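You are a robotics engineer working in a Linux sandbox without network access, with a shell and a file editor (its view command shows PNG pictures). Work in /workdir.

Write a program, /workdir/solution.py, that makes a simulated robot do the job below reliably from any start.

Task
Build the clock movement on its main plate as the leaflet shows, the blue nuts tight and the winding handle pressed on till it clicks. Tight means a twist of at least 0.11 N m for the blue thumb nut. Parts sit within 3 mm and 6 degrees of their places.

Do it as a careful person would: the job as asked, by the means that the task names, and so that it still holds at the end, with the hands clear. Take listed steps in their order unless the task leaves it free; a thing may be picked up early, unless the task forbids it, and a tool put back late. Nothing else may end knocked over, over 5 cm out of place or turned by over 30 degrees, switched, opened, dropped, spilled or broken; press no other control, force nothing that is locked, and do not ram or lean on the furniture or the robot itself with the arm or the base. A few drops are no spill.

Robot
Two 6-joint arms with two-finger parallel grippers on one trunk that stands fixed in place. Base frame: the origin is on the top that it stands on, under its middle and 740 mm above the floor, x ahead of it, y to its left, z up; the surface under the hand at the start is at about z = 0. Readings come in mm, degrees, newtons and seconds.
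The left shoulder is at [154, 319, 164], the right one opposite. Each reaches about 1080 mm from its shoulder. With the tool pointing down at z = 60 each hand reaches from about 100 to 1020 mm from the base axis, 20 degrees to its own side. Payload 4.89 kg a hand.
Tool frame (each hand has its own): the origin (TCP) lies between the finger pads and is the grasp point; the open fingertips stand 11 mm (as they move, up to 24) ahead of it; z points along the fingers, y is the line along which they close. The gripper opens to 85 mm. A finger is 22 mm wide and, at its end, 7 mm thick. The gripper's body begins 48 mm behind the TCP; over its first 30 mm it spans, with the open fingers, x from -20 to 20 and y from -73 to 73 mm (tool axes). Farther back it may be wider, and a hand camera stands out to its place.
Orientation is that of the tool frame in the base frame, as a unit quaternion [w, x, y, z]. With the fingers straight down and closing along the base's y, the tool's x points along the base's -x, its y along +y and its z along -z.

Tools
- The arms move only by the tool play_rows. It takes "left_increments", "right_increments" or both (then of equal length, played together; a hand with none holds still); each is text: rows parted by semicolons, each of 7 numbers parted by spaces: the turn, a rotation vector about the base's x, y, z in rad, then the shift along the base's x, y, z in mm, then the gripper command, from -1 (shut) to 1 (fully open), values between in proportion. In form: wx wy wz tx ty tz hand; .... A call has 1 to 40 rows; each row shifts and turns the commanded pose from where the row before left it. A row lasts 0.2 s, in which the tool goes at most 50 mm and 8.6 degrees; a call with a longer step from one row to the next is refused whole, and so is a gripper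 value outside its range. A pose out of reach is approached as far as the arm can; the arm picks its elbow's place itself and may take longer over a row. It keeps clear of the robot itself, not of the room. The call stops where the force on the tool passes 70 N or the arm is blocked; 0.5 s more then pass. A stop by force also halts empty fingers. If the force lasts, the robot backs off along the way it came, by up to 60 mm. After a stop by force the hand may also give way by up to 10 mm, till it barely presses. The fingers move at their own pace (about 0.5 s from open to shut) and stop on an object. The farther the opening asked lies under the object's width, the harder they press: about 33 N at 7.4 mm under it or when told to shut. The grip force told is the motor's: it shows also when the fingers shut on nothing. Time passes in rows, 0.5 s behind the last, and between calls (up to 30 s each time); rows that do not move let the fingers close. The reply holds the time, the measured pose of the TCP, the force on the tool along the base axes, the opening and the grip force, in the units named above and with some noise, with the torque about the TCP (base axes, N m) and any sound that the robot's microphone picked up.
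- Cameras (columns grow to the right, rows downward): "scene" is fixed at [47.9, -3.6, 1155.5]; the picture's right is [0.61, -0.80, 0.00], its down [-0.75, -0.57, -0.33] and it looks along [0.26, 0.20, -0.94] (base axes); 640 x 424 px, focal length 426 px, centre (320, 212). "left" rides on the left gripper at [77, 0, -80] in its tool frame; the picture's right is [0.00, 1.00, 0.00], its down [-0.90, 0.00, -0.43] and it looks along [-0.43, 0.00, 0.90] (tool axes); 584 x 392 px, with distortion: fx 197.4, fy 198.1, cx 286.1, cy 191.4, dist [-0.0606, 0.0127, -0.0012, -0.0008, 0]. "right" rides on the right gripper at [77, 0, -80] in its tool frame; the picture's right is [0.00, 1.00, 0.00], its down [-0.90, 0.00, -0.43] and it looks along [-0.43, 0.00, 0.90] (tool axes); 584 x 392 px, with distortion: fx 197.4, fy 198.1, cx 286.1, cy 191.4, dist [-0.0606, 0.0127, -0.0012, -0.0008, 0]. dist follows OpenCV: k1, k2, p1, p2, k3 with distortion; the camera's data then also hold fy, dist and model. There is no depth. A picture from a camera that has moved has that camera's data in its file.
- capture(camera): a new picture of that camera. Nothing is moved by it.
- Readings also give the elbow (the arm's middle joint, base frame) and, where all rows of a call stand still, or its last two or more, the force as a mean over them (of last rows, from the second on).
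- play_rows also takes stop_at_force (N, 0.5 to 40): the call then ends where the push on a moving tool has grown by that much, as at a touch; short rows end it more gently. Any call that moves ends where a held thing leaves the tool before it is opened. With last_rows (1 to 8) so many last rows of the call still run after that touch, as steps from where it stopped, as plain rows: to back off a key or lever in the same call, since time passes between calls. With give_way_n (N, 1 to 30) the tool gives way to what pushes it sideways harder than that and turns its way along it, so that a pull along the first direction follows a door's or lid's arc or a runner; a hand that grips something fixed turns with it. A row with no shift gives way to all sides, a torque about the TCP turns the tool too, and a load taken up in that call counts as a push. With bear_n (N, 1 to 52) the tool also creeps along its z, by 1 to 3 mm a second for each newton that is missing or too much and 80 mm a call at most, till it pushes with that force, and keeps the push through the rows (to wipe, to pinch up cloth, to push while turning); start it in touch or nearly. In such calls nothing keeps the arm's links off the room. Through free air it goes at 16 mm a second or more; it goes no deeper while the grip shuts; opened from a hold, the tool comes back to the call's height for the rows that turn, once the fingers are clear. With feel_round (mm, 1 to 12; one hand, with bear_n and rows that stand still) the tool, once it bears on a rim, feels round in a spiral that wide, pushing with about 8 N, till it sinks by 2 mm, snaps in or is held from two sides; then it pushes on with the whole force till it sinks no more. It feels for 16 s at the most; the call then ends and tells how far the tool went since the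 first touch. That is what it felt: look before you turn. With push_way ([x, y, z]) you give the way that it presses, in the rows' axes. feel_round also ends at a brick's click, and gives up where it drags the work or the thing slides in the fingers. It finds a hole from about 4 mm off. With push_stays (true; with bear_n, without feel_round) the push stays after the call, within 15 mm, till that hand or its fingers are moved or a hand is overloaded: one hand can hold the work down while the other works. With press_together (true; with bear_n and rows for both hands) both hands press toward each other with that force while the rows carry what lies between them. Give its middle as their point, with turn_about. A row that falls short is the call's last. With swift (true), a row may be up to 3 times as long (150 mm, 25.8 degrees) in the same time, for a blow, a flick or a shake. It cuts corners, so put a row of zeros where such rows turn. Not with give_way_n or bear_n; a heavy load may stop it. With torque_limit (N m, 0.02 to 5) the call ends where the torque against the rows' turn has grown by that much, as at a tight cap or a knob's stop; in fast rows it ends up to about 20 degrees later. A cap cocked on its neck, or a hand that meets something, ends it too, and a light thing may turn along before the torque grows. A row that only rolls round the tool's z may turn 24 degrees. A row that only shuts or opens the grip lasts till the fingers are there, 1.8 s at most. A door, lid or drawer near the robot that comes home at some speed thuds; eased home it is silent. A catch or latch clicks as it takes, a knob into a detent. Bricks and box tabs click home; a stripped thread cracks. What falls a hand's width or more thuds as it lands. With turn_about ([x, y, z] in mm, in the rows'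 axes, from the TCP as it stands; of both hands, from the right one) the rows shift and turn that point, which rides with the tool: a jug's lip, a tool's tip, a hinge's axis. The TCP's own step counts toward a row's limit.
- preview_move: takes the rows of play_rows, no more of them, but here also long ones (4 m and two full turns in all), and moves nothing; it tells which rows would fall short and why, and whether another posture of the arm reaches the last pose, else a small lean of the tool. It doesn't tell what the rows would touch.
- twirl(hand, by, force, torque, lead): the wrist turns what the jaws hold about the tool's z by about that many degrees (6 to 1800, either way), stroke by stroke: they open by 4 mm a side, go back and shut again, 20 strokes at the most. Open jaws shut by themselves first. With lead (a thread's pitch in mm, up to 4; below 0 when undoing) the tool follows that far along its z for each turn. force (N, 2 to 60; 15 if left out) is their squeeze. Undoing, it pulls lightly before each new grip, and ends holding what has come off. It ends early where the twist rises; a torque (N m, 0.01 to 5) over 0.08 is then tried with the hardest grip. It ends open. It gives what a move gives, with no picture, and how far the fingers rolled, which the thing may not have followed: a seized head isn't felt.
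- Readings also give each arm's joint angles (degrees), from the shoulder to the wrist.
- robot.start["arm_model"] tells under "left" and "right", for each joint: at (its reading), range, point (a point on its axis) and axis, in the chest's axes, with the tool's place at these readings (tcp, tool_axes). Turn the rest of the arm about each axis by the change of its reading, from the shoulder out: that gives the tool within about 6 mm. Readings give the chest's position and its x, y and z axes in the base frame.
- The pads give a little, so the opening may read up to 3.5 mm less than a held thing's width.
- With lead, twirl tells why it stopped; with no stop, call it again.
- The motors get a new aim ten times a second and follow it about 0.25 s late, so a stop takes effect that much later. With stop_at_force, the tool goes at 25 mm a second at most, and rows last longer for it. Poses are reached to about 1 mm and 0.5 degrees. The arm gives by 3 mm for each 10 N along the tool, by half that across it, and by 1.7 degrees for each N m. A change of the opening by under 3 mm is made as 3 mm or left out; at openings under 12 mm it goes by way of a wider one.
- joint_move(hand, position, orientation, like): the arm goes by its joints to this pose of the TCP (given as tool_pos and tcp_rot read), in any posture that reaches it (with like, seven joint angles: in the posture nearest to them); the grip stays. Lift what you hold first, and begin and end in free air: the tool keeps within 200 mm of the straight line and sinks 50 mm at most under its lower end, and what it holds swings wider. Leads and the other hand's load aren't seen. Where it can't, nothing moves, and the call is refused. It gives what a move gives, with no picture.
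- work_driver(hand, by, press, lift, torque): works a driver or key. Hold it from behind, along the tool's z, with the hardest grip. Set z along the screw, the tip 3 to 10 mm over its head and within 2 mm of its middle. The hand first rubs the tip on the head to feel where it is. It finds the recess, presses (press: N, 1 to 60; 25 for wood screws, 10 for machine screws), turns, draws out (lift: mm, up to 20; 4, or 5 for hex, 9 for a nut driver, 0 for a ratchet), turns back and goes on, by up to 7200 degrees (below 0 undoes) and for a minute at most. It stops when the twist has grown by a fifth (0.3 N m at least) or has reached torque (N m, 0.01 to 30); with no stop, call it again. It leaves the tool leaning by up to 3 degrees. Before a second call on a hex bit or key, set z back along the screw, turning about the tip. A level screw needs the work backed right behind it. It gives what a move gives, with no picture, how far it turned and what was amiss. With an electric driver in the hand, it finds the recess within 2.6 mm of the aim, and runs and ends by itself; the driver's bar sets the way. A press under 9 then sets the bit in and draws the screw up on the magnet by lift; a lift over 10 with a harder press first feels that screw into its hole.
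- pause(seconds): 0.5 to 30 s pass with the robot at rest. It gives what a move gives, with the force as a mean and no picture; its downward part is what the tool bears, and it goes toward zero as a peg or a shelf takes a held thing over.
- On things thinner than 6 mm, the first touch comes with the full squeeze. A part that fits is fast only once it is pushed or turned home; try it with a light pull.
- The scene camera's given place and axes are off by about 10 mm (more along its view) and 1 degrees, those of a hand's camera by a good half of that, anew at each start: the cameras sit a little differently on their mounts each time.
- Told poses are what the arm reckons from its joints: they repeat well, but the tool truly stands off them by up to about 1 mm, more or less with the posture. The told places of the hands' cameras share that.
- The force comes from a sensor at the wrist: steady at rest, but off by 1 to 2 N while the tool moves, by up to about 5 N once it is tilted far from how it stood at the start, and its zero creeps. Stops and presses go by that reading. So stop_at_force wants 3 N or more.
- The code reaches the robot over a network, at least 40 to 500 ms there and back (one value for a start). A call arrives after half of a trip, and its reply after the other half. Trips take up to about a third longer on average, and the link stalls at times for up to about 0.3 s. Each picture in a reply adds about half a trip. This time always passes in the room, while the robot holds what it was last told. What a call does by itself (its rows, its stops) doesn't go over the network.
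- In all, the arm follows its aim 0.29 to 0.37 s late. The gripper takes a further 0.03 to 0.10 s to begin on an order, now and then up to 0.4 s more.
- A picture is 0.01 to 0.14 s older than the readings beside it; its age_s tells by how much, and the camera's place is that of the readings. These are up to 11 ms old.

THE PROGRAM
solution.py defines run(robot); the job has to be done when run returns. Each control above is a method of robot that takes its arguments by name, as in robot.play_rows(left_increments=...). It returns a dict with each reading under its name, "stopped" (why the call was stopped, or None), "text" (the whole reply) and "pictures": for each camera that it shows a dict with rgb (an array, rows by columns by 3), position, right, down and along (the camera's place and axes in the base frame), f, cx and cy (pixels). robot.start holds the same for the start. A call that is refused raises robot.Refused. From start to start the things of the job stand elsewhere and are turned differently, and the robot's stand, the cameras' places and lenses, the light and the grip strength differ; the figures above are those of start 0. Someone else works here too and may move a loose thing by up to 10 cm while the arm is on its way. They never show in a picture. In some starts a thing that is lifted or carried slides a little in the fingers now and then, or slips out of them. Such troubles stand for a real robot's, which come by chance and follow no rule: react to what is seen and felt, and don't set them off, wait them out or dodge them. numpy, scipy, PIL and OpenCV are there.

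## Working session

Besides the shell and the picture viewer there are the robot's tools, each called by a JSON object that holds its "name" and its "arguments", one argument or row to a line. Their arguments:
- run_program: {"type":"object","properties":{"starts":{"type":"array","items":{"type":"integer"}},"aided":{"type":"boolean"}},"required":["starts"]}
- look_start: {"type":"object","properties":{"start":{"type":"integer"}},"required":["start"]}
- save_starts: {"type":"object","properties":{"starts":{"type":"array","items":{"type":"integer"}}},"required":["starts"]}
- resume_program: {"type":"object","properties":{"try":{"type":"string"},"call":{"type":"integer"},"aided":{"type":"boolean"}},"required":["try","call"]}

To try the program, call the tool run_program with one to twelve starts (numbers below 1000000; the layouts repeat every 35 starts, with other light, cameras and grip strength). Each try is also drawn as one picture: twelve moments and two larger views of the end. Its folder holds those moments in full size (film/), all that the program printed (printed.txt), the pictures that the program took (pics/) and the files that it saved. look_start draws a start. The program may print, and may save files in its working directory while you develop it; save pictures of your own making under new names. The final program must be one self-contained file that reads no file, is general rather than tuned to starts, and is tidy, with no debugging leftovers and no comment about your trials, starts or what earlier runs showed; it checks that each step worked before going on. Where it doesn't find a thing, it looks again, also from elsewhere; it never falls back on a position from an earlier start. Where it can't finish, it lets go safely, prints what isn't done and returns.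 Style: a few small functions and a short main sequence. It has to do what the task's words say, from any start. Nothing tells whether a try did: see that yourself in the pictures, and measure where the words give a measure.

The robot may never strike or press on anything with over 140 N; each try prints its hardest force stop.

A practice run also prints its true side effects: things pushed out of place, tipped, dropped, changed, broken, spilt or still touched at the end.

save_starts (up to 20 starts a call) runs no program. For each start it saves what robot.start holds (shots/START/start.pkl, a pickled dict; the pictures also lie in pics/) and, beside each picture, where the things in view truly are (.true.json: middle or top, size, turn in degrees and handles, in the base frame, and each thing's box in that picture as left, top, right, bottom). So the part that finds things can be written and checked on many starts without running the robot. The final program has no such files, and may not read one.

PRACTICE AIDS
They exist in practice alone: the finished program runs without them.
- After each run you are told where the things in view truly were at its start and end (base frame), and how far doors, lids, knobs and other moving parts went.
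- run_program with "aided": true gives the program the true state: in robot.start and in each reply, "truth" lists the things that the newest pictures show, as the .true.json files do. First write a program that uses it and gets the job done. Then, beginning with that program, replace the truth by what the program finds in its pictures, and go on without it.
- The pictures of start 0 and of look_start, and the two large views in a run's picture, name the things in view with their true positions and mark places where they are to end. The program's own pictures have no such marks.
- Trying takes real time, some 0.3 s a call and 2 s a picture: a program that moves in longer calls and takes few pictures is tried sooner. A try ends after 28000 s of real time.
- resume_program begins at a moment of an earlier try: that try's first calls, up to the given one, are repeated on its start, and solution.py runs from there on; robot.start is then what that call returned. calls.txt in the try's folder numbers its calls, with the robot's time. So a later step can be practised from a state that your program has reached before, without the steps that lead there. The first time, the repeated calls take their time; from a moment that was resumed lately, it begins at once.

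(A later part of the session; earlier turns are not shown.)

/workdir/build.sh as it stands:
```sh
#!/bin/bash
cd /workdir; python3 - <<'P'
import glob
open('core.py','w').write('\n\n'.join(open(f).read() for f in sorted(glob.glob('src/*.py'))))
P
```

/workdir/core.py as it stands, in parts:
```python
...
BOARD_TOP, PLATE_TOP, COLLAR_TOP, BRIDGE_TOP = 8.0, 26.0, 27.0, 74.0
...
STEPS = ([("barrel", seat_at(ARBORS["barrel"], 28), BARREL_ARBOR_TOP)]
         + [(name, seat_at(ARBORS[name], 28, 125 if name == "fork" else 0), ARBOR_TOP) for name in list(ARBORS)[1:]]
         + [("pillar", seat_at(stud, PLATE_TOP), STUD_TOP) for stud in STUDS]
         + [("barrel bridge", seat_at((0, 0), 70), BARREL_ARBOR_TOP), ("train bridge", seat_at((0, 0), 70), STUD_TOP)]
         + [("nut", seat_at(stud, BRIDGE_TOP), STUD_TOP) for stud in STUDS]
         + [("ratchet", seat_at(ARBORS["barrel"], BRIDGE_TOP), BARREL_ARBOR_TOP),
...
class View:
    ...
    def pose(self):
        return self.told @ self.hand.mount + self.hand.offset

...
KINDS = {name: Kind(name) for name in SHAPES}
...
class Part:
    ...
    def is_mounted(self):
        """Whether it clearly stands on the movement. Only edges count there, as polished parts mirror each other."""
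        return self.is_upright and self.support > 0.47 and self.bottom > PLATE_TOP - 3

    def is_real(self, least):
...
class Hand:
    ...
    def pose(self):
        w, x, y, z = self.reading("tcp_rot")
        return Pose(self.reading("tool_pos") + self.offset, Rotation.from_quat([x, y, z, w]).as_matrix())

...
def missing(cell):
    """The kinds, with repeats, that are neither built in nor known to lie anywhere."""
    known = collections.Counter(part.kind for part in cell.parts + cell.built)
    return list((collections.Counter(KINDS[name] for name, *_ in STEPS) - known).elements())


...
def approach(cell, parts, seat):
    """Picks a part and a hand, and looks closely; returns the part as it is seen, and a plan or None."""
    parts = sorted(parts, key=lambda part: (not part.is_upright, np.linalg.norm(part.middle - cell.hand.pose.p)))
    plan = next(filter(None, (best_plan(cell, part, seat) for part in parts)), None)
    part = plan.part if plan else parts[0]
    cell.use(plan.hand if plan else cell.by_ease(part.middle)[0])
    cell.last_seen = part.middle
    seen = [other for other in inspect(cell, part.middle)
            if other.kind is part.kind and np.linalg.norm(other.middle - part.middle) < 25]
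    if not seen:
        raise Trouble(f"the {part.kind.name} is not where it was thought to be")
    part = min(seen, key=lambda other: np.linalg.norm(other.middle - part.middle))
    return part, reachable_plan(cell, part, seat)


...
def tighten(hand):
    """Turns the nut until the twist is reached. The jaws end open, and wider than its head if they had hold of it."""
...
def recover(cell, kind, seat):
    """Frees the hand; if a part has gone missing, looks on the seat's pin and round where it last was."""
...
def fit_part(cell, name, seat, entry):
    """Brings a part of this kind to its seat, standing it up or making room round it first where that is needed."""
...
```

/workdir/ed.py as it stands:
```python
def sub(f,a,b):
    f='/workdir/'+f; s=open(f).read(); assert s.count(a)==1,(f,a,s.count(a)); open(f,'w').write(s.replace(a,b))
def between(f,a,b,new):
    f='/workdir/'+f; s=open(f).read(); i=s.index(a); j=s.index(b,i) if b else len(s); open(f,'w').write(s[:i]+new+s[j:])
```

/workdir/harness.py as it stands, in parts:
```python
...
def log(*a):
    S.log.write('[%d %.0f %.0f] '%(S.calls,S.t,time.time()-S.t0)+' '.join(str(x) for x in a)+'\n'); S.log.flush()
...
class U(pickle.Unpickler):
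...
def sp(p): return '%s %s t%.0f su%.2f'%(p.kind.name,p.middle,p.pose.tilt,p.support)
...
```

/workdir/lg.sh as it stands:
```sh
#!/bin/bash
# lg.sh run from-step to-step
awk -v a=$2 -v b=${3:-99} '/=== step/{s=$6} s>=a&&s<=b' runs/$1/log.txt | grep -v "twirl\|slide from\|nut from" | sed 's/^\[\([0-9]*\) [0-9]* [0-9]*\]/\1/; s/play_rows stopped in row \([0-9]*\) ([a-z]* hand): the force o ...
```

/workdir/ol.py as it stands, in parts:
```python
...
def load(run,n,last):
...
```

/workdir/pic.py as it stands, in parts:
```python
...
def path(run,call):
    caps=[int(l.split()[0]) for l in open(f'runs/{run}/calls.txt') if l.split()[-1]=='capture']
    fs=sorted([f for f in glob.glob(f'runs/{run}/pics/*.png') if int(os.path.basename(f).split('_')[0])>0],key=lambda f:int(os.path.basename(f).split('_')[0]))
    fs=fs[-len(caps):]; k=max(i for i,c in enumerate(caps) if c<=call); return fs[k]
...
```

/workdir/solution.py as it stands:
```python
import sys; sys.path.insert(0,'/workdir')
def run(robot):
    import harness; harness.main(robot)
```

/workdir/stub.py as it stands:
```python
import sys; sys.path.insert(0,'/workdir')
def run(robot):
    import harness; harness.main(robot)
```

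```bash
cd /workdir; cat > e1.py <<'E'
from ed import *
sub('src/70_build.py','''    """Picks a part and a hand, and looks closely; returns the part as it is seen, and a plan or None."""
    parts = sorted(parts, key=lambda part: (not part.is_upright, np.linalg.norm(part.middle - cell.hand.pose.p)))
''','''    """Picks a part and a hand, and looks closely; returns the part as it is seen, and a plan or None."""
    on_pin = [part for part in parts if seat and np.linalg.norm((part.middle - seat(part.kind.middle))[:2]) < 6]
    parts = sorted(on_pin or parts, key=lambda p: (not p.is_upright, np.linalg.norm(p.middle - cell.hand.pose.p)))
''')
E
python3 e1.py; ./build.sh
cat > sc_nut.py <<'E'
import core
hand=cell.hand; hand.opening=0
seat=cell.plate@STEPS[14][1]
try:
    core.tighten(hand)
except Trouble as t:
    log('T',t,hand.width); cell.last_seen=hand.pose.p
    core.recover(cell,KINDS['nut'],seat)
for step in STEPS[:15]: core.fit_part(cell,*step)
E
echo '{"ckpt":"v/ck_034_start230.pkl","script":"sc_nut.py"}' > dev.json; python3 - <<'E'
import sys; sys.path.insert(0,'/workdir')
import harness
from harness import *
u=U(open('v/ck_034_start230.pkl','rb')); c=u.load()
print(len(c.built),[sp(p) for p in c.parts],[k.name for k in missing(c)],c.hand.side,c.hand.opening,c.hand.load)
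E
```

```text
14 ['ratchet [171.   96.3   5.5] t0 su0.68', 'handle [116.  -98.5   4.8] t102 su0.57', 'nut [422.4 -74.9  14.3] t0 su0.83', 'nut [466.9 -47.4  14.5] t0 su0.79'] ['nut'] left 30 None
```

{"name": "resume_program", "arguments": {
  "try": "034_start230",
  "call": 850
}}

```text
start 230: the program ran to its end; ended at 2448 s after 379 calls; force stops 0; side effects: none; picture: runs/041_start230/film.png
truly, at the start (base frame, mm): mainspring barrel middle [96.0, 132.0, 21.0], turned 124.0 degrees; centre wheel middle [286.0, 234.0, 29.0], turned -160.0 degrees; third wheel middle [466.0, 281.0, 29.0], turned -3.0 degrees; fourth wheel middle [311.0, 308.0, 21.0], turned 47.0 degrees; escape wheel middle [477.0, 181.0, 29.0], turned -25.0 degrees; pallet fork middle [303.0, 84.0, 21.0], turned 45.0 degrees; balance wheel middle [374.0, 308.0, 21.0], turned -73.0 degrees; ratchet wheel middle [170.0, 97.0, 6.0], turned 53.0 degrees; barrel bridge middle [454.0, -260.0, 20.0], turned -88.0 degrees; train bridge middle [289.0, -287.0, 20.0], turned -88.0 degrees; brass pillar middle [412.0, 94.0, 22.0], turned 91.0 degrees; brass pillar middle [503.0, 94.0, 6.0], turned 178.0 degrees; brass pillar middle [343.0, -134.0, 28.0], turned 141.0 degrees; brass pillar middle [389.0, 72.0, 10.0], turned 115.0 degrees; blue thumb nut middle [376.0, -98.0, 7.0], turned 2.0 degrees; blue thumb nut middle [422.0, -75.0, 15.0], turned 91.0 degrees
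truly, at the end (base frame, mm): mainspring barrel middle [284.0, 28.0, 49.0], turned 95.0 degrees; centre wheel middle [304.0, 0.0, 49.0], turned -128.0 degrees; third wheel middle [286.0, -26.0, 49.0], turned -50.0 degrees; fourth wheel middle [310.0, -40.0, 49.0], turned 100.0 degrees; escape wheel middle [315.0, -64.0, 49.0], turned 6.0 degrees; pallet fork middle [291.0, -80.0, 49.0], turned 35.0 degrees; balance wheel middle [273.0, -93.0, 49.0], turned -112.0 degrees; ratchet wheel middle [170.0, 97.0, 6.0], turned 53.0 degrees; barrel bridge middle [297.0, 28.0, 72.0], turned -90.0 degrees; train bridge middle [280.0, -68.0, 72.0], turned -90.0 degrees; brass pillar middle [342.0, 6.0, 48.0], turned 65.0 degrees; brass pillar middle [302.0, -117.0, 48.0], turned -3.0 degrees; brass pillar middle [247.0, -20.0, 48.0], turned 97.0 degrees; blue thumb nut middle [342.0, 6.0, 81.0], turned 47.0 degrees; blue thumb nut middle [422.0, -75.0, 15.0], turned 91.0 degrees; blue thumb nut middle [466.0, -47.0, 15.0], turned -113.0 degrees
Trying again: the nut is not where it was thought to be.
Trying again: the nut is not where it was thought to be.
Trying again: the nut is not where it was thought to be.
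Trying again: the nut is not where it was thought to be.
Trying again: the nut is not where it was thought to be.
Trying again: the nut is not where it was thought to be.
Trying again: the nut is not where it was thought to be.
Trying again: the nut is not where it was thought to be.
Trying again: the nut is not where it was thought to be.
Trying again: the nut is not where it was thought to be.
Trying again: the nut is not where it was thought to be.
Trying again: the nut is not where it was thought to be.
Trying again: the nut is not where it was thought to be.
Trying again: the nut is not where it was thought to be.
Trying again: the nut is not where it was thought to be.
Trying again: the nut is not where it was thought to be.
Trying again: the nut is not where it was thought to be.
Trying again: the nut is not where it was thought to be.
Traceback (most recent call last):
  File "/workdir/harness.py", line 84, in main
    Cell(r); exec(open('/workdir/'+cfg['script']).read(),dict(globals(),cell=S.cell,robot=r))
             ~~~~^^^^^^^^^^^^^^^^^^^^^^^^^^^^^^^^^^^^^^^^^^^^^^^^^^^^^^^^^^^^^^^^^^^^^^^^^^^^
  File "<string>", line 9, in <module>
  File "/workdir/harness.py", line 79, in fit_part
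    checkpoint(cell,*step); fit(cell,*step)
                            ~~~^^^^^^^^^^^^
  File "/workdir/core.py", line 1988, in fit_part
    raise Trouble(f"the {name} could not be fitted")
core.Trouble: the nut could not be fitted

rss 278 cpu 159 built 14 calls 379 sim 2448 real 617
```

```bash
cd /workdir; cut -c1-220 runs/041_start230/log.txt | head -50; ls runs/041_start230/pics | head -20
```

```text
[0 0 0]  nut from [342.5   5.9 109.9]
[1 1637 19]    * twirl the grip shut on nothing  [342.5   5.4 108.4] F [1.  0.9 1. ] w 12.0
[1 1637 19]    twirl -0.07, -0.04, -0.02] | right_grip_width: 8.1 | right_gripper_force: 0.1 | right_joint angles: [90.2, -0.2, 0.0, 27.9, 27.7, 89.9, 0.4] | right_elbow: [53.1, -421.9, 588.9] | chest position: [-0.1, -0
[1 1637 19] T the nut did not come tight 12.0
[13 1655 32]  stock 3 ['nut [343.    5.7  80.3] t180 su0.64 '] miss []
[13 1655 33] === step 14 nut
[22 1680 53]  stock 3 [] miss ['nut']
[22 1680 54] PRINT Trying again: the nut is not where it was thought to be.
[34 1700 67]  stock 3 ['nut [343.1   5.6  80.8] t178 su0.63 '] miss []
[43 1726 88]  stock 3 [] miss ['nut']
[43 1726 88] PRINT Trying again: the nut is not where it was thought to be.
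[55 1747 102]  stock 3 ['nut [343.1   5.7  80.3] t178 su0.63 '] miss []
[64 1776 129]  stock 3 [] miss ['nut']
[64 1776 129] PRINT Trying again: the nut is not where it was thought to be.
[76 1797 143]  stock 3 ['nut [343.1   5.7  80.6] t178 su0.62 '] miss []
[85 1825 168]  stock 3 [] miss ['nut']
[85 1825 169] PRINT Trying again: the nut is not where it was thought to be.
[97 1846 182]  stock 3 ['nut [343.2   5.4  81.2] t178 su0.60 '] miss []
[106 1871 203]  stock 3 [] miss ['nut']
[106 1871 203] PRINT Trying again: the nut is not where it was thought to be.
[118 1892 216]  stock 3 ['nut [343.1   5.7  80.5] t178 su0.62 '] miss []
[127 1915 235]  stock 3 [] miss ['nut']
[127 1915 236] PRINT Trying again: the nut is not where it was thought to be.
[139 1936 248]  stock 3 ['nut [343.2   5.6  80.8] t177 su0.62 '] miss []
[148 1959 267]  stock 3 [] miss ['nut']
[148 1959 267] PRINT Trying again: the nut is not where it was thought to be.
[160 1980 280]  stock 3 ['nut [343.2   5.7  80.2] t178 su0.63 '] miss []
[169 2004 299]  stock 3 [] miss ['nut']
[169 2004 300] PRINT Trying again: the nut is not where it was thought to be.
[181 2025 312]  stock 3 ['nut [343.1   5.7  80.6] t178 su0.62 '] miss []
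[190 2048 330]  stock 3 [] miss ['nut']
[190 2048 330] PRINT Trying again: the nut is not where it was thought to be.
[202 2069 342]  stock 3 ['nut [343.1   5.7  80.8] t178 su0.60 '] miss []
[211 2093 360]  stock 3 [] miss ['nut']
[211 2093 360] PRINT Trying again: the nut is not where it was thought to be.
[223 2114 372]  stock 3 ['nut [343.    5.6  81. ] t179 su0.57 '] miss []
[232 2137 389]  stock 3 [] miss ['nut']
[232 2137 389] PRINT Trying again: the nut is not where it was thought to be.
[244 2158 401]  stock 3 ['nut [343.3   5.6  80.8] t179 su0.61 '] miss []
[253 2182 420]  stock 3 [] miss ['nut']
[253 2182 420] PRINT Trying again: the nut is not where it was thought to be.
[265 2202 432]  stock 3 ['nut [343.    5.7  80.6] t178 su0.62 '] miss []
[274 2226 450]  stock 3 [] miss ['nut']
[274 2226 450] PRINT Trying again: the nut is not where it was thought to be.
[286 2246 463]  stock 3 ['nut [343.3   5.7  80.8] t178 su0.61 '] miss []
[295 2271 484]  stock 3 [] miss ['nut']
[295 2271 485] PRINT Trying again: the nut is not where it was thought to be.
[307 2292 498]  stock 3 ['nut [343.1   5.7  80.8] t179 su0.61 '] miss []
[316 2316 518]  stock 3 [] miss ['nut']
[316 2316 518] PRINT Trying again: the nut is not where it was thought to be.
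1002_left.json
1002_left.png
1005_left.json
1005_left.png
1008_left.json
1008_left.png
1012_left.json
1012_left.png
1015_left.json
1015_left.png
1018_left.json
1018_left.png
1024_left.json
1024_left.png
1027_left.json
1027_left.png
1030_left.json
1030_left.png
1033_left.json
1033_left.png
```

```bash
cd /workdir; cat > e1.py <<'E'
from ed import *
sub('src/37_search.py','''        return self.is_upright and self.support > 0.47 and self.bottom > PLATE_TOP - 3
''','''        return not 1 < self.pose.tilt < 174 and self.support > 0.47 and self.bottom > PLATE_TOP - 3
''')
E
python3 e1.py; ./build.sh; grep -n "is_mounted" core.py
```

```text
705:    def is_mounted(self):
710:        return self.is_mounted() or self.support > least and self.purity > 0.4 and self.score > 70
825:            sure = [solid for part in candidates if part.is_mounted() or min(part.support, part.purity) > 0.5
829:        for part in sorted(candidates, key=lambda part: (-part.support * part.is_mounted(), -part.merit)):
```

{"name": "resume_program", "arguments": {
  "try": "034_start230",
  "call": 850
}}

```text
start 230: the program ran to its end; ended at 2017 s after 85 calls; force stops 0; side effects: none; picture: runs/042_start230/film.png
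truly, at the start (base frame, mm): mainspring barrel middle [96.0, 132.0, 21.0], turned 124.0 degrees; centre wheel middle [286.0, 234.0, 29.0], turned -160.0 degrees; third wheel middle [466.0, 281.0, 29.0], turned -3.0 degrees; fourth wheel middle [311.0, 308.0, 21.0], turned 47.0 degrees; escape wheel middle [477.0, 181.0, 29.0], turned -25.0 degrees; pallet fork middle [303.0, 84.0, 21.0], turned 45.0 degrees; balance wheel middle [374.0, 308.0, 21.0], turned -73.0 degrees; ratchet wheel middle [170.0, 97.0, 6.0], turned 53.0 degrees; barrel bridge middle [454.0, -260.0, 20.0], turned -88.0 degrees; train bridge middle [289.0, -287.0, 20.0], turned -88.0 degrees; brass pillar middle [412.0, 94.0, 22.0], turned 91.0 degrees; brass pillar middle [503.0, 94.0, 6.0], turned 178.0 degrees; brass pillar middle [343.0, -134.0, 28.0], turned 141.0 degrees; brass pillar middle [389.0, 72.0, 10.0], turned 115.0 degrees; blue thumb nut middle [376.0, -98.0, 7.0], turned 2.0 degrees; blue thumb nut middle [422.0, -75.0, 15.0], turned 91.0 degrees
truly, at the end (base frame, mm): mainspring barrel middle [284.0, 28.0, 49.0], turned 95.0 degrees; centre wheel middle [304.0, 0.0, 49.0], turned -128.0 degrees; third wheel middle [286.0, -26.0, 49.0], turned -50.0 degrees; fourth wheel middle [310.0, -40.0, 49.0], turned 100.0 degrees; escape wheel middle [315.0, -64.0, 49.0], turned 6.0 degrees; balance wheel middle [273.0, -93.0, 49.0], turned -112.0 degrees; ratchet wheel middle [170.0, 97.0, 6.0], turned 53.0 degrees; barrel bridge middle [297.0, 28.0, 72.0], turned -90.0 degrees; train bridge middle [280.0, -68.0, 72.0], turned -90.0 degrees; brass pillar middle [342.0, 6.0, 48.0], turned 65.0 degrees; brass pillar middle [251.0, 56.0, 48.0], turned -128.0 degrees; brass pillar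 middle [247.0, -20.0, 48.0], turned 97.0 degrees; blue thumb nut middle [422.0, -75.0, 15.0], turned 91.0 degrees; blue thumb nut middle [342.0, 6.0, 81.0], turned -7.0 degrees; blue thumb nut middle [251.0, 56.0, 81.0], turned -9.0 degrees; winding handle middle [115.0, -98.0, 5.0], turned -122.0 degrees
rss 198 cpu 16 built 15 calls 85 sim 2017 real 433
```

```bash
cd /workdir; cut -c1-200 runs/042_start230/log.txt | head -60
```

```text
[0 0 0]  nut from [342.5   5.9 109.9]
[1 1674 65]    twirl 0.39, 0.12, -0.02] | right_torque: [-0.06, -0.06, -0.01] | right_grip_width: 8.1 | right_gripper_force: 0.1 | right_joint angles: [90.2, -0.2, 0.0, 27.9, 27.7, 89.9, 0.4] | right_
[2 1732 132]    twirl 0.32, 0.08, -0.01] | right_torque: [-0.03, -0.04, -0.01] | right_grip_width: 8.1 | right_gripper_force: 0.1 | right_joint angles: [90.2, -0.2, 0.0, 27.9, 27.7, 89.9, 0.4] | right
[2 1732 132] T the nut did not come tight 18.7
[14 1748 143]  stock 3 ['nut [342.7   5.5  80.6] t179 su0.62 '] miss []
[14 1748 143] === step 14 nut
[23 1773 164]  stock 3 ['nut [342.8   5.5  80.5] t178 su0.63 '] miss []
[25 1773 170]  plan left relay t90 [422.3 215.2  16.7] c17.9 w17.5/27.5 s59/30 tip [ 0.8 -1.2 11.3]
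[35 1797 185]  took nut [342.8   5.4  80.5] t178 su0.63  w 17.7
[39 1803 195]  hold [1.6 0.4 0. ] [ 0. -0.  0.] w 17.7 su 0.65 
[45 1813 206]    * play_rows stopped in row 11 (left hand): the force on the tool changed by as muc  [422.9 215.   38.6] F [-0.9 -0.1  3.3] w 17.7
[48 1818 209]  put down nut [426.4 209.6  17.8] t90 su0.00
[57 1833 222]  stock 3 ['nut [467.1 -47.4  14.2] t0 su0.83 '] miss []
[59 1833 223]  plan left seat c1.6 w17.5/27.5 s0/0 tip [0.  0.  1.8]
[69 1855 237]  took nut [467.  -47.4  14.2] t0 su0.83  w 17.9
[73 1860 244]  hold [-0.6  0.1 -0. ] [-0. -0. -0.] w 17.9 su 0.78 
[77 1868 253]    * play_rows stopped in row 12 (left hand): the force on the tool changed by as muc  [341.5   5.3 104.8] F [1.  1.1 1.1] w 17.9
[78 1870 254]    * play_rows stopped in row 4 (left hand): the force on the tool changed by as much  [341.5   5.3 104.8] F [1.  0.6 1.5] w 17.9
[78 1870 254]  nut from [341.5   5.3 104.8]
[79 1920 302]    twirl -0.56, 0.78, 0.33] | right_torque: [-0.16, -0.11, -0.01] | right_grip_width: 8.1 | right_gripper_force: 0.0 | right_joint angles: [90.2, -0.2, 0.0, 27.9, 27.7, 89.9, 0.4] | righ
[80 1979 359]    twirl [-0.65, 0.8, 0.36] | right_torque: [-0.19, -0.09, -0.02] | right_grip_width: 8.1 | right_gripper_force: 0.0 | right_joint angles: [90.2, -0.2, 0.0, 27.9, 27.7, 89.9, 0.4] | righ
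[81 2012 429]    * twirl the twist at the wrist rose to the torque asked for  [342.2   5.8  99. ] F [0.4 0.1 0.9] w 26.5
[81 2012 429]    twirl grip_width: 8.1 | right_gripper_force: 0.1 | right_joint angles: [90.2, -0.2, 0.0, 27.9, 27.7, 89.9, 0.4] | right_elbow: [53.1, -421.9, 588.9] | chest position: [-0.1, -0.2, 164
[81 2012 429]  nut to [342.2   5.8  99. ]
[85 2017 433]  sits True 0.63 
```

```bash
cd /workdir; echo '{}' > dev.json; cp stub.py solution.py; df -h /workdir | tail -1; free -m | head -2; du -sh runs
```

```text
/dev/vda        252G   11G   71G  14% /
               total        used        free      shared  buff/cache   available
Mem:            3984         311        3707          13         178        3673
8.8G	runs
```

{"name": "run_program", "arguments": {
  "starts": [238,242,265,267,245,253,258]
}}

```text
start 238: the program ran to its end; ended at 2340 s after 938 calls; force stops 0; side effects: none; picture: runs/043_start238/film.png
truly, at the start (base frame, mm): mainspring barrel middle [320.0, 276.0, 29.0], turned 108.0 degrees; centre wheel middle [215.0, 60.0, 21.0], turned -59.0 degrees; third wheel middle [355.0, 176.0, 29.0], turned -81.0 degrees; fourth wheel middle [523.0, 303.0, 21.0], turned -24.0 degrees; escape wheel middle [342.0, 100.0, 21.0], turned 2.0 degrees; pallet fork middle [449.0, 313.0, 21.0], turned -11.0 degrees; balance wheel middle [259.0, 199.0, 29.0], turned -112.0 degrees; ratchet wheel middle [442.0, 162.0, 14.0], turned -150.0 degrees; barrel bridge middle [362.0, -287.0, 20.0], turned -95.0 degrees; train bridge middle [195.0, -293.0, 20.0], turned -95.0 degrees; brass pillar middle [480.0, -152.0, 30.0], turned -132.0 degrees; brass pillar middle [165.0, 104.0, 22.0], turned 84.0 degrees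; brass pillar middle [484.0, 92.0, 22.0], turned 93.0 degrees; brass pillar middle [432.0, 13.0, 30.0], turned 100.0 degrees; blue thumb nut middle [209.0, -71.0, 7.0], turned -172.0 degrees; blue thumb nut middle [174.0, -25.0, 7.0], turned -110.0 degrees
truly, at the end (base frame, mm): mainspring barrel middle [284.0, 28.0, 49.0], turned 111.0 degrees; centre wheel middle [304.0, 0.0, 49.0], turned -112.0 degrees; third wheel middle [286.0, -26.0, 49.0], turned -109.0 degrees; fourth wheel middle [310.0, -40.0, 49.0], turned 52.0 degrees; escape wheel middle [314.0, -64.0, 49.0], turned 8.0 degrees; pallet fork middle [291.0, -80.0, 49.0], turned 35.0 degrees; balance wheel middle [273.0, -94.0, 49.0], turned -158.0 degrees; ratchet wheel middle [284.0, 28.0, 80.0], turned -158.0 degrees; barrel bridge middle [297.0, 29.0, 72.0], turned -90.0 degrees; train bridge middle [280.0, -68.0, 72.0], turned -90.0 degrees; brass pillar middle [302.0, -117.0, 48.0], turned 169.0 degrees; brass pillar middle [342.0, 6.0, 48.0], turned 69.0 degrees; brass pillar middle [247.0, -20.0, 48.0], turned 48.0 degrees; brass pillar middle [251.0, 56.0, 48.0], turned 160.0 degrees; blue thumb nut middle [251.0, 56.0, 81.0], turned 163.0 degrees; blue thumb nut middle [247.0, -20.0, 81.0], turned 157.0 degrees
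Trying again: the lift was cut short: stopped in row 4 (right hand): the held thing left the tool; the commanded pose is now the measured one.
Trying again: the lift was cut short: stopped in row 4 (right hand): the held thing left the tool; the commanded pose is now the measured one.
The movement is built.
rss 391 cpu 136 built 19 calls 938 sim 2340 real 2291

start 242: the program ran to its end; ended at 2534 s after 1013 calls; force stops 0; side effects: none; picture: runs/043_start242/film.png
truly, at the start (base frame, mm): mainspring barrel middle [231.0, 278.0, 29.0], turned 167.0 degrees; centre wheel middle [92.0, 80.0, 21.0], turned -178.0 degrees; third wheel middle [334.0, 155.0, 29.0], turned 134.0 degrees; fourth wheel middle [146.0, 160.0, 21.0], turned -54.0 degrees; escape wheel middle [324.0, 251.0, 29.0], turned -106.0 degrees; pallet fork middle [315.0, 84.0, 27.0], turned -67.0 degrees; balance wheel middle [493.0, 125.0, 29.0], turned -177.0 degrees; ratchet wheel middle [501.0, 293.0, 14.0], turned 102.0 degrees; barrel bridge middle [446.0, -255.0, 20.0], turned -84.0 degrees; train bridge middle [283.0, -293.0, 20.0], turned -84.0 degrees; brass pillar middle [389.0, -100.0, 22.0], turned 154.0 degrees; brass pillar middle [429.0, 38.0, 30.0], turned 100.0 degrees; brass pillar middle [416.0, -134.0, 30.0], turned -91.0 degrees; brass pillar middle [191.0, -97.0, 6.0], turned -86.0 degrees; blue thumb nut middle [382.0, 81.0, 9.0], turned -98.0 degrees; blue thumb nut middle [378.0, 18.0, 9.0], turned -79.0 degrees
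truly, at the end (base frame, mm): mainspring barrel middle [284.0, 28.0, 49.0], turned 156.0 degrees; centre wheel middle [304.0, 0.0, 49.0], turned -163.0 degrees; third wheel middle [286.0, -26.0, 49.0], turned 175.0 degrees; fourth wheel middle [310.0, -39.0, 49.0], turned -64.0 degrees; escape wheel middle [314.0, -64.0, 49.0], turned 143.0 degrees; balance wheel middle [273.0, -94.0, 49.0], turned -161.0 degrees; ratchet wheel middle [284.0, 28.0, 80.0], turned 58.0 degrees; barrel bridge middle [296.0, 28.0, 72.0], turned -90.0 degrees; train bridge middle [280.0, -69.0, 72.0], turned -90.0 degrees; brass pillar middle [251.0, 56.0, 48.0], turned 140.0 degrees; brass pillar middle [342.0, 6.0, 48.0], turned 85.0 degrees; brass pillar middle [247.0, -20.0, 48.0], turned -61.0 degrees; blue thumb nut middle [302.0, -117.0, 81.0], turned 157.0 degrees; blue thumb nut middle [247.0, -20.0, 81.0], turned 48.0 degrees; blue thumb nut middle [251.0, 56.0, 81.0], turned -45.0 degrees; blue thumb nut middle [342.0, 6.0, 81.0], turned 159.0 degrees
The movement is built.
rss 392 cpu 159 built 19 calls 1013 sim 2534 real 2368

start 265: the program ran to its end; ended at 2453 s after 1054 calls; force stops 0; side effects: none; picture: runs/043_start265/film.png
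truly, at the start (base frame, mm): mainspring barrel middle [96.0, 132.0, 21.0], turned 124.0 degrees; centre wheel middle [286.0, 234.0, 29.0], turned -160.0 degrees; third wheel middle [466.0, 281.0, 29.0], turned -3.0 degrees; fourth wheel middle [311.0, 308.0, 21.0], turned 47.0 degrees; escape wheel middle [477.0, 181.0, 29.0], turned -25.0 degrees; pallet fork middle [303.0, 85.0, 21.0], turned 45.0 degrees; balance wheel middle [374.0, 308.0, 21.0], turned -73.0 degrees; ratchet wheel middle [170.0, 97.0, 6.0], turned 53.0 degrees; barrel bridge middle [454.0, -259.0, 20.0], turned -88.0 degrees; train bridge middle [289.0, -287.0, 20.0], turned -88.0 degrees; brass pillar middle [412.0, 94.0, 22.0], turned 91.0 degrees; brass pillar middle [503.0, 94.0, 6.0], turned 178.0 degrees; brass pillar middle [343.0, -134.0, 28.0], turned 141.0 degrees; brass pillar middle [389.0, 72.0, 10.0], turned 115.0 degrees; blue thumb nut middle [376.0, -98.0, 7.0], turned 2.0 degrees; blue thumb nut middle [422.0, -74.0, 15.0], turned 91.0 degrees
truly, at the end (base frame, mm): mainspring barrel middle [284.0, 28.0, 49.0], turned 94.0 degrees; centre wheel middle [304.0, 0.0, 49.0], turned -132.0 degrees; third wheel middle [286.0, -26.0, 49.0], turned -31.0 degrees; fourth wheel middle [310.0, -40.0, 49.0], turned 101.0 degrees; pallet fork middle [292.0, -80.0, 49.0], turned 36.0 degrees; balance wheel middle [273.0, -94.0, 49.0], turned -116.0 degrees; ratchet wheel middle [284.0, 28.0, 80.0], turned 63.0 degrees; barrel bridge middle [296.0, 29.0, 72.0], turned -90.0 degrees; train bridge middle [280.0, -68.0, 72.0], turned -90.0 degrees; brass pillar middle [342.0, 6.0, 48.0], turned 91.0 degrees; brass pillar middle [302.0, -117.0, 48.0], turned 40.0 degrees; brass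 pillar middle [251.0, 56.0, 48.0], turned -128.0 degrees; brass pillar middle [247.0, -20.0, 48.0], turned 159.0 degrees; blue thumb nut middle [342.0, 6.0, 81.0], turned 18.0 degrees; blue thumb nut middle [247.0, -20.0, 81.0], turned 134.0 degrees; blue thumb nut middle [302.0, -117.0, 81.0], turned -73.0 degrees
Trying again: the pillar is not where it was thought to be.
Trying again: the pillar is not where it was thought to be.
Trying again: the pillar is not where it was thought to be.
Trying again: the pillar is not where it was thought to be.
Trying again: the grip on the nut missed.
Trying again: the nut is not where it was thought to be.
The movement is built.
rss 393 cpu 144 built 19 calls 1054 sim 2453 real 2322

start 267: the program ran to its end; ended at 2070 s after 908 calls; force stops 0; side effects: none; picture: runs/043_start267/film.png
truly, at the start (base frame, mm): mainspring barrel middle [95.0, -6.0, 21.0], turned -81.0 degrees; centre wheel middle [13.0, 293.0, 21.0], turned 157.0 degrees; third wheel middle [244.0, 143.0, 19.0], turned -124.0 degrees; fourth wheel middle [-5.0, 124.0, 21.0], turned -9.0 degrees; escape wheel middle [312.0, 190.0, 29.0], turned 134.0 degrees; pallet fork middle [107.0, 115.0, 21.0], turned 83.0 degrees; balance wheel middle [208.0, 285.0, 29.0], turned 46.0 degrees; ratchet wheel middle [441.0, 225.0, 14.0], turned -72.0 degrees; barrel bridge middle [366.0, -198.0, 20.0], turned -76.0 degrees; train bridge middle [211.0, -260.0, 20.0], turned -76.0 degrees; brass pillar middle [424.0, 72.0, 30.0], turned -179.0 degrees; brass pillar middle [338.0, -48.0, 22.0], turned 28.0 degrees; brass pillar middle [216.0, -90.0, 28.0], turned -173.0 degrees; blue thumb nut middle [293.0, 144.0, 7.0], turned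 82.0 degrees; blue thumb nut middle [459.0, 49.0, 7.0], turned 19.0 degrees; blue thumb nut middle [483.0, 333.0, 7.0], turned -178.0 degrees
truly, at the end (base frame, mm): mainspring barrel middle [234.0, 78.0, 49.0], turned -55.0 degrees; centre wheel middle [254.0, 50.0, 49.0], turned 161.0 degrees; third wheel middle [236.0, 24.0, 49.0], turned -161.0 degrees; fourth wheel middle [260.0, 10.0, 49.0], turned 21.0 degrees; pallet fork middle [241.0, -30.0, 49.0], turned 35.0 degrees; balance wheel middle [223.0, -43.0, 49.0], turned -9.0 degrees; ratchet wheel middle [234.0, 78.0, 80.0], turned -132.0 degrees; barrel bridge middle [247.0, 79.0, 72.0], turned -90.0 degrees; train bridge middle [230.0, -19.0, 72.0], turned -90.0 degrees; brass pillar middle [197.0, 30.0, 48.0], turned 136.0 degrees; brass pillar middle [292.0, 56.0, 48.0], turned 68.0 degrees; brass pillar middle [201.0, 106.0, 48.0], turned -145.0 degrees; blue thumb nut middle [201.0, 106.0, 81.0], turned 112.0 degrees; blue thumb nut middle [292.0, 56.0, 81.0], turned 9.0 degrees; blue thumb nut middle [252.0, -67.0, 81.0], turned 140.0 degrees; blue thumb nut middle [197.0, 30.0, 81.0], turned -107.0 degrees
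The movement is built.
rss 397 cpu 155 built 19 calls 908 sim 2070 real 2140

start 245: the program ran to its end; ended at 2599 s after 1153 calls; force stops 0; side effects: none; picture: runs/043_start245/film.png
truly, at the start (base frame, mm): mainspring barrel middle [126.0, 311.0, 21.0], turned -10.0 degrees; centre wheel middle [308.0, 314.0, 29.0], turned -37.0 degrees; third wheel middle [201.0, -23.0, 16.0], turned 137.0 degrees; fourth wheel middle [226.0, 394.0, 29.0], turned 165.0 degrees; escape wheel middle [341.0, 412.0, 21.0], turned 172.0 degrees; pallet fork middle [479.0, 290.0, 29.0], turned -92.0 degrees; balance wheel middle [402.0, 258.0, 29.0], turned -90.0 degrees; ratchet wheel middle [501.0, 347.0, 11.0], turned -103.0 degrees; barrel bridge middle [389.0, -183.0, 20.0], turned -82.0 degrees; train bridge middle [228.0, -228.0, 20.0], turned -82.0 degrees; brass pillar middle [310.0, -74.0, 22.0], turned 165.0 degrees; brass pillar middle [521.0, -36.0, 15.0], turned -40.0 degrees; brass pillar middle [372.0, 183.0, 22.0], turned 127.0 degrees; brass pillar middle [374.0, 107.0, 10.0], turned 65.0 degrees; blue thumb nut middle [386.0, 60.0, 7.0], turned 46.0 degrees; blue thumb nut middle [461.0, 27.0, 15.0], turned -76.0 degrees
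truly, at the end (base frame, mm): mainspring barrel middle [284.0, 128.0, 49.0], turned 2.0 degrees; centre wheel middle [304.0, 100.0, 49.0], turned -8.0 degrees; third wheel middle [286.0, 74.0, 49.0], turned 31.0 degrees; fourth wheel middle [310.0, 61.0, 49.0], turned -123.0 degrees; escape wheel middle [314.0, 36.0, 49.0], turned -173.0 degrees; pallet fork middle [292.0, 20.0, 49.0], turned 35.0 degrees; balance wheel middle [273.0, 7.0, 49.0], turned -136.0 degrees; ratchet wheel middle [284.0, 128.0, 80.0], turned -156.0 degrees; barrel bridge middle [297.0, 129.0, 72.0], turned -90.0 degrees; train bridge middle [280.0, 31.0, 72.0], turned -90.0 degrees; brass pillar middle [251.0, 156.0, 48.0], turned -163.0 degrees; brass pillar middle [342.0, 106.0, 48.0], turned 127.0 degrees; brass pillar middle [247.0, 80.0, 48.0], turned -179.0 degrees; blue thumb nut middle [251.0, 156.0, 81.0], turned -118.0 degrees; blue thumb nut middle [247.0, 80.0, 81.0], turned -138.0 degrees; blue thumb nut middle [342.0, 106.0, 81.0], turned 146.0 degrees
Trying again: the way was cut short: stopped in row 7 (left hand): the held thing left the tool; the commanded pose is now the measured one.
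Trying again: the grip on the barrel bridge missed.
The movement is built.
rss 391 cpu 174 built 19 calls 1153 sim 2599 real 2515

start 253: the program ran to its end; ended at 2846 s after 1296 calls; force stops 0; side effects: none; picture: runs/043_start253/film.png
truly, at the start (base frame, mm): mainspring barrel middle [280.0, 286.0, 29.0], turned -77.0 degrees; centre wheel middle [350.0, 99.0, 19.0], turned 99.0 degrees; third wheel middle [487.0, 190.0, 29.0], turned 40.0 degrees; escape wheel middle [204.0, 101.0, 11.0], turned -8.0 degrees; pallet fork middle [447.0, 123.0, 29.0], turned 13.0 degrees; balance wheel middle [224.0, 52.0, 27.0], turned -15.0 degrees; ratchet wheel middle [356.0, 256.0, 14.0], turned -169.0 degrees; barrel bridge middle [434.0, -255.0, 20.0], turned -89.0 degrees; train bridge middle [268.0, -279.0, 20.0], turned -89.0 degrees; brass pillar middle [188.0, -59.0, 22.0], turned -11.0 degrees; brass pillar middle [513.0, 2.0, 22.0], turned 134.0 degrees; brass pillar middle [519.0, 253.0, 22.0], turned 170.0 degrees; brass pillar middle [421.0, -121.0, 30.0], turned -76.0 degrees; blue thumb nut middle [503.0, 92.0, 8.0], turned -168.0 degrees; blue thumb nut middle [383.0, -100.0, 9.0], turned 93.0 degrees; blue thumb nut middle [99.0, -68.0, 7.0], turned -116.0 degrees
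truly, at the end (base frame, mm): mainspring barrel middle [284.0, 28.0, 49.0], turned -93.0 degrees; centre wheel middle [304.0, 0.0, 49.0], turned 112.0 degrees; third wheel middle [286.0, -26.0, 49.0], turned 10.0 degrees; fourth wheel middle [310.0, -40.0, 49.0], turned 109.0 degrees; escape wheel middle [315.0, -64.0, 49.0], turned 116.0 degrees; pallet fork middle [291.0, -80.0, 49.0], turned 34.0 degrees; balance wheel middle [273.0, -94.0, 49.0], turned -17.0 degrees; ratchet wheel middle [284.0, 28.0, 80.0], turned 131.0 degrees; barrel bridge middle [296.0, 28.0, 72.0], turned -90.0 degrees; train bridge middle [280.0, -68.0, 72.0], turned -90.0 degrees; brass pillar middle [251.0, 56.0, 48.0], turned 26.0 degrees; brass pillar middle [247.0, -20.0, 48.0], turned 110.0 degrees; brass pillar middle [342.0, 6.0, 48.0], turned -64.0 degrees; blue thumb nut middle [302.0, -117.0, 81.0], turned -107.0 degrees; blue thumb nut middle [247.0, -20.0, 81.0], turned 28.0 degrees; blue thumb nut middle [342.0, 6.0, 81.0], turned 95.0 degrees
Trying again: the lift was cut short: stopped in row 4 (right hand): the held thing left the tool; the commanded pose is now the measured one.
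Trying again: the grip on the escape missed.
Trying again: the escape is not where it was thought to be.
Trying again: the way was cut short: stopped in row 6 (left hand): the held thing left the tool; the commanded pose is now the measured one.
Trying again: the way was cut short: stopped in row 8 (left hand): the held thing left the tool; the commanded pose is now the measured one.
Trying again: the way was cut short: stopped in row 8 (left hand): the held thing left the tool; the commanded pose is now the measured one.
The movement is built.
rss 395 cpu 201 built 19 calls 1296 sim 2846 real 2675

start 258: the program ran to its end; ended at 2701 s after 1094 calls; force stops 0; side effects: none; picture: runs/043_start258/film.png
truly, at the start (base frame, mm): mainspring barrel middle [259.0, 254.0, 29.0], turned -90.0 degrees; centre wheel middle [152.0, 35.0, 21.0], turned -93.0 degrees; third wheel middle [122.0, 142.0, 21.0], turned 133.0 degrees; fourth wheel middle [326.0, 295.0, 29.0], turned -55.0 degrees; escape wheel middle [461.0, 167.0, 29.0], turned -150.0 degrees; pallet fork middle [398.0, 14.0, 19.0], turned 5.0 degrees; balance wheel middle [133.0, 218.0, 21.0], turned 100.0 degrees; ratchet wheel middle [345.0, 189.0, 14.0], turned 111.0 degrees; barrel bridge middle [446.0, -261.0, 20.0], turned -85.0 degrees; train bridge middle [283.0, -298.0, 20.0], turned -85.0 degrees; brass pillar middle [465.0, -141.0, 30.0], turned -153.0 degrees; brass pillar middle [348.0, -170.0, 6.0], turned -5.0 degrees; brass pillar middle [373.0, -55.0, 22.0], turned 29.0 degrees; brass pillar middle [180.0, -131.0, 6.0], turned 176.0 degrees; blue thumb nut middle [287.0, -137.0, 13.0], turned -146.0 degrees; blue thumb nut middle [514.0, 71.0, 7.0], turned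 59.0 degrees
truly, at the end (base frame, mm): mainspring barrel middle [284.0, 28.0, 49.0], turned -111.0 degrees; centre wheel middle [304.0, 0.0, 49.0], turned -65.0 degrees; third wheel middle [286.0, -25.0, 49.0], turned 75.0 degrees; fourth wheel middle [310.0, -40.0, 49.0], turned 6.0 degrees; escape wheel middle [315.0, -64.0, 49.0], turned -124.0 degrees; pallet fork middle [292.0, -80.0, 49.0], turned 35.0 degrees; balance wheel middle [273.0, -94.0, 49.0], turned 40.0 degrees; ratchet wheel middle [284.0, 28.0, 80.0], turned 112.0 degrees; barrel bridge middle [296.0, 29.0, 72.0], turned -90.0 degrees; train bridge middle [280.0, -68.0, 72.0], turned -90.0 degrees; brass pillar middle [342.0, 6.0, 48.0], turned -122.0 degrees; brass pillar middle [247.0, -20.0, 48.0], turned 145.0 degrees; brass pillar middle [251.0, 56.0, 48.0], turned 116.0 degrees; brass pillar middle [302.0, -117.0, 48.0], turned -115.0 degrees; blue thumb nut middle [251.0, 56.0, 81.0], turned -139.0 degrees; blue thumb nut middle [342.0, 6.0, 81.0], turned 33.0 degrees
Trying again: the nut did not come tight.
Trying again: the way was cut short: stopped in row 23 (left hand): the held thing left the tool; the commanded pose is now the measured one.
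Trying again: the way was cut short: stopped in row 8 (left hand): the held thing left the tool; the commanded pose is now the measured one.
Trying again: the handle would not go on its pin.
The movement is built.
rss 403 cpu 164 built 19 calls 1094 sim 2701 real 2548
```

```bash
cd /workdir; python3 an.py 043 | cut -c1-210 | head -90
```

```text
## 043_start238
124 0 barrel | * row 4 (right hand): the held thing left the tool; the comma [319.8 276.8 87.2] F [0.9 -0.3 -1.2] w 0.0
124 0 barrel | PRINT Trying again: the lift was cut short: stopped in row 4 (right hand): the held thing left the tool; the commanded pose is now the measured one.
228 1 centre | hold [0.3 0.2 6. ] [-0. -0. -0.] w 11.6 su 0.55 <right seat c0.9 w11.7/21.7 s0/0
874 18 handle | * row 4 (right hand): the held thing left the tool; the comma [408.8 210.3 73.9] F [0.2 -0.1 -1.6] w 0.0
874 18 handle | PRINT Trying again: the lift was cut short: stopped in row 4 (right hand): the held thing left the tool; the commanded pose is now the measured one.
931 18 handle | PRINT The movement is built.
## 043_start242
1006 18 handle | PRINT The movement is built.
## 043_start245
226 2 third | * row 7 (left hand): the held thing left the tool; the comman [230.2 -112.4 73.7] F [0.5 0.6 0.5] w 0.0
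226 2 third | PRINT Trying again: the way was cut short: stopped in row 7 (left hand): the held thing left the tool; the commanded pose is now the measured one.
586 9 pillar | hold [-0.9 0.1 3. ] [-0. -0. 0.] w 11.6 su 0.70 <right relay t180 [476.6 -126.6 44. ] c8.9 w11.7/21.7 s40/50
687 10 pillar | hold [-1.1 -0.5 3. ] [0. -0. -0.] w 11.6 su 0.70 <right relay t180 [479.7 -138.6 44. ] c8.7 w11.7/21.7 s40/50
746 11 barrel bridge | PRINT Trying again: the grip on the barrel bridge missed.
1146 18 handle | PRINT The movement is built.
## 043_start253
263 3 fourth | * row 4 (right hand): the held thing left the tool; the comma [153.4 323.9 81.2] F [1.1 0.2 -0.3] w 0.0
263 3 fourth | PRINT Trying again: the lift was cut short: stopped in row 4 (right hand): the held thing left the tool; the commanded pose is now the measured one.
366 4 escape | PRINT Trying again: the grip on the escape missed.
394 4 escape | hold [0. -0.6 4.5] [-0. 0. -0.] w 10.0 su 0.47 <right relay t76 [113. 196.4 5.6] c15.8 w11.6/21.6 s14/6
408 4 escape | PRINT Trying again: the escape is not where it was thought to be.
745 12 train bridge | * row 6 (left hand): the held thing left the tool; the comman [270.4 -127.4 120.4] F [0.4 0.3 0.1] w 0.0
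745 12 train bridge | PRINT Trying again: the way was cut short: stopped in row 6 (left hand): the held thing left the tool; the commanded pose is now the measured one.
780 12 train bridge | * row 8 (left hand): the held thing left the tool; the comman [138.9 -245.9 52.5] F [0.6 -0.1 1.1] w 0.0
780 12 train bridge | PRINT Trying again: the way was cut short: stopped in row 8 (left hand): the held thing left the tool; the commanded pose is now the measured one.
882 13 nut | * row 8 (left hand): the held thing left the tool; the comman [126.7 -162.3 53.1] F [0.5 -0.2 -1.1] w 0.0
882 13 nut | PRINT Trying again: the way was cut short: stopped in row 8 (left hand): the held thing left the tool; the commanded pose is now the measured one.
1289 18 handle | PRINT The movement is built.
## 043_start258
467 9 pillar | hold [-0.8 -0. -0.2] [0. -9. -0.] w 11.6 su 0.81 <left relay t180 [434.6 54.7 52. ] c8.6 w11.7/21.7 s40/50
593 11 barrel bridge | hold [-0.2 0.4 5. ] [-0. 0. 0.4] w 9.9 su 0.56 <left seat c1.4 w10.0/20.0 s0/0
743 14 nut | PRINT Trying again: the nut did not come tight.
843 16 nut | * row 23 (left hand): the held thing left the tool; the comma [361.5 -281.1 53.6] F [1.4 -0.6 -0.6] w 0.0
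843 16 nut | PRINT Trying again: the way was cut short: stopped in row 23 (left hand): the held thing left the tool; the commanded pose is now the measured one.
912 17 ratchet | * row 8 (left hand): the held thing left the tool; the comman [319.1 92.7 105. ] F [-0.2 -0.1 0.8] w 0.0
912 17 ratchet | PRINT Trying again: the way was cut short: stopped in row 8 (left hand): the held thing left the tool; the commanded pose is now the measured one.
1042 18 handle | PRINT Trying again: the handle would not go on its pin.
1087 18 handle | PRINT The movement is built.
## 043_start265
352 7 pillar | PRINT Trying again: the pillar is not where it was thought to be.
376 7 pillar | PRINT Trying again: the pillar is not where it was thought to be.
400 7 pillar | PRINT Trying again: the pillar is not where it was thought to be.
424 7 pillar | PRINT Trying again: the pillar is not where it was thought to be.
460 7 pillar | hold [-1.8 0.4 -0. ] [0. -0. -0.] w 12.4 su 0.59 <right seat c1.1 w11.7/21.7 s0/0
626 10 pillar | hold [-0.6 0.6 4.5] [-0. -0. 0.] w 11.5 su 0.75 <right relay t180 [461.2 218.9 52. ] c8.9 w11.7/21.7 s41/50
756 13 nut | PRINT Trying again: the grip on the nut missed.
768 13 nut | PRINT Trying again: the nut is not where it was thought to be.
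1047 18 handle | PRINT The movement is built.
## 043_start267
445 6 balance | slid to -2.3 over seat [223.5 -43.3 80.9]
901 18 handle | PRINT The movement is built.
```

```bash
cd /workdir; ./lg.sh 043_start265 335 470 | cut -c1-230; echo; ./lg.sh 043_start265 740 800 | cut -c1-230; echo;  ./lg.sh 043_start258 715 800 | cut -c1-200 | grep -v "   twirl"; echo; ./lg.sh 043_start258 1010 1090 | cut -c1-200
```

```text
(no output)
```

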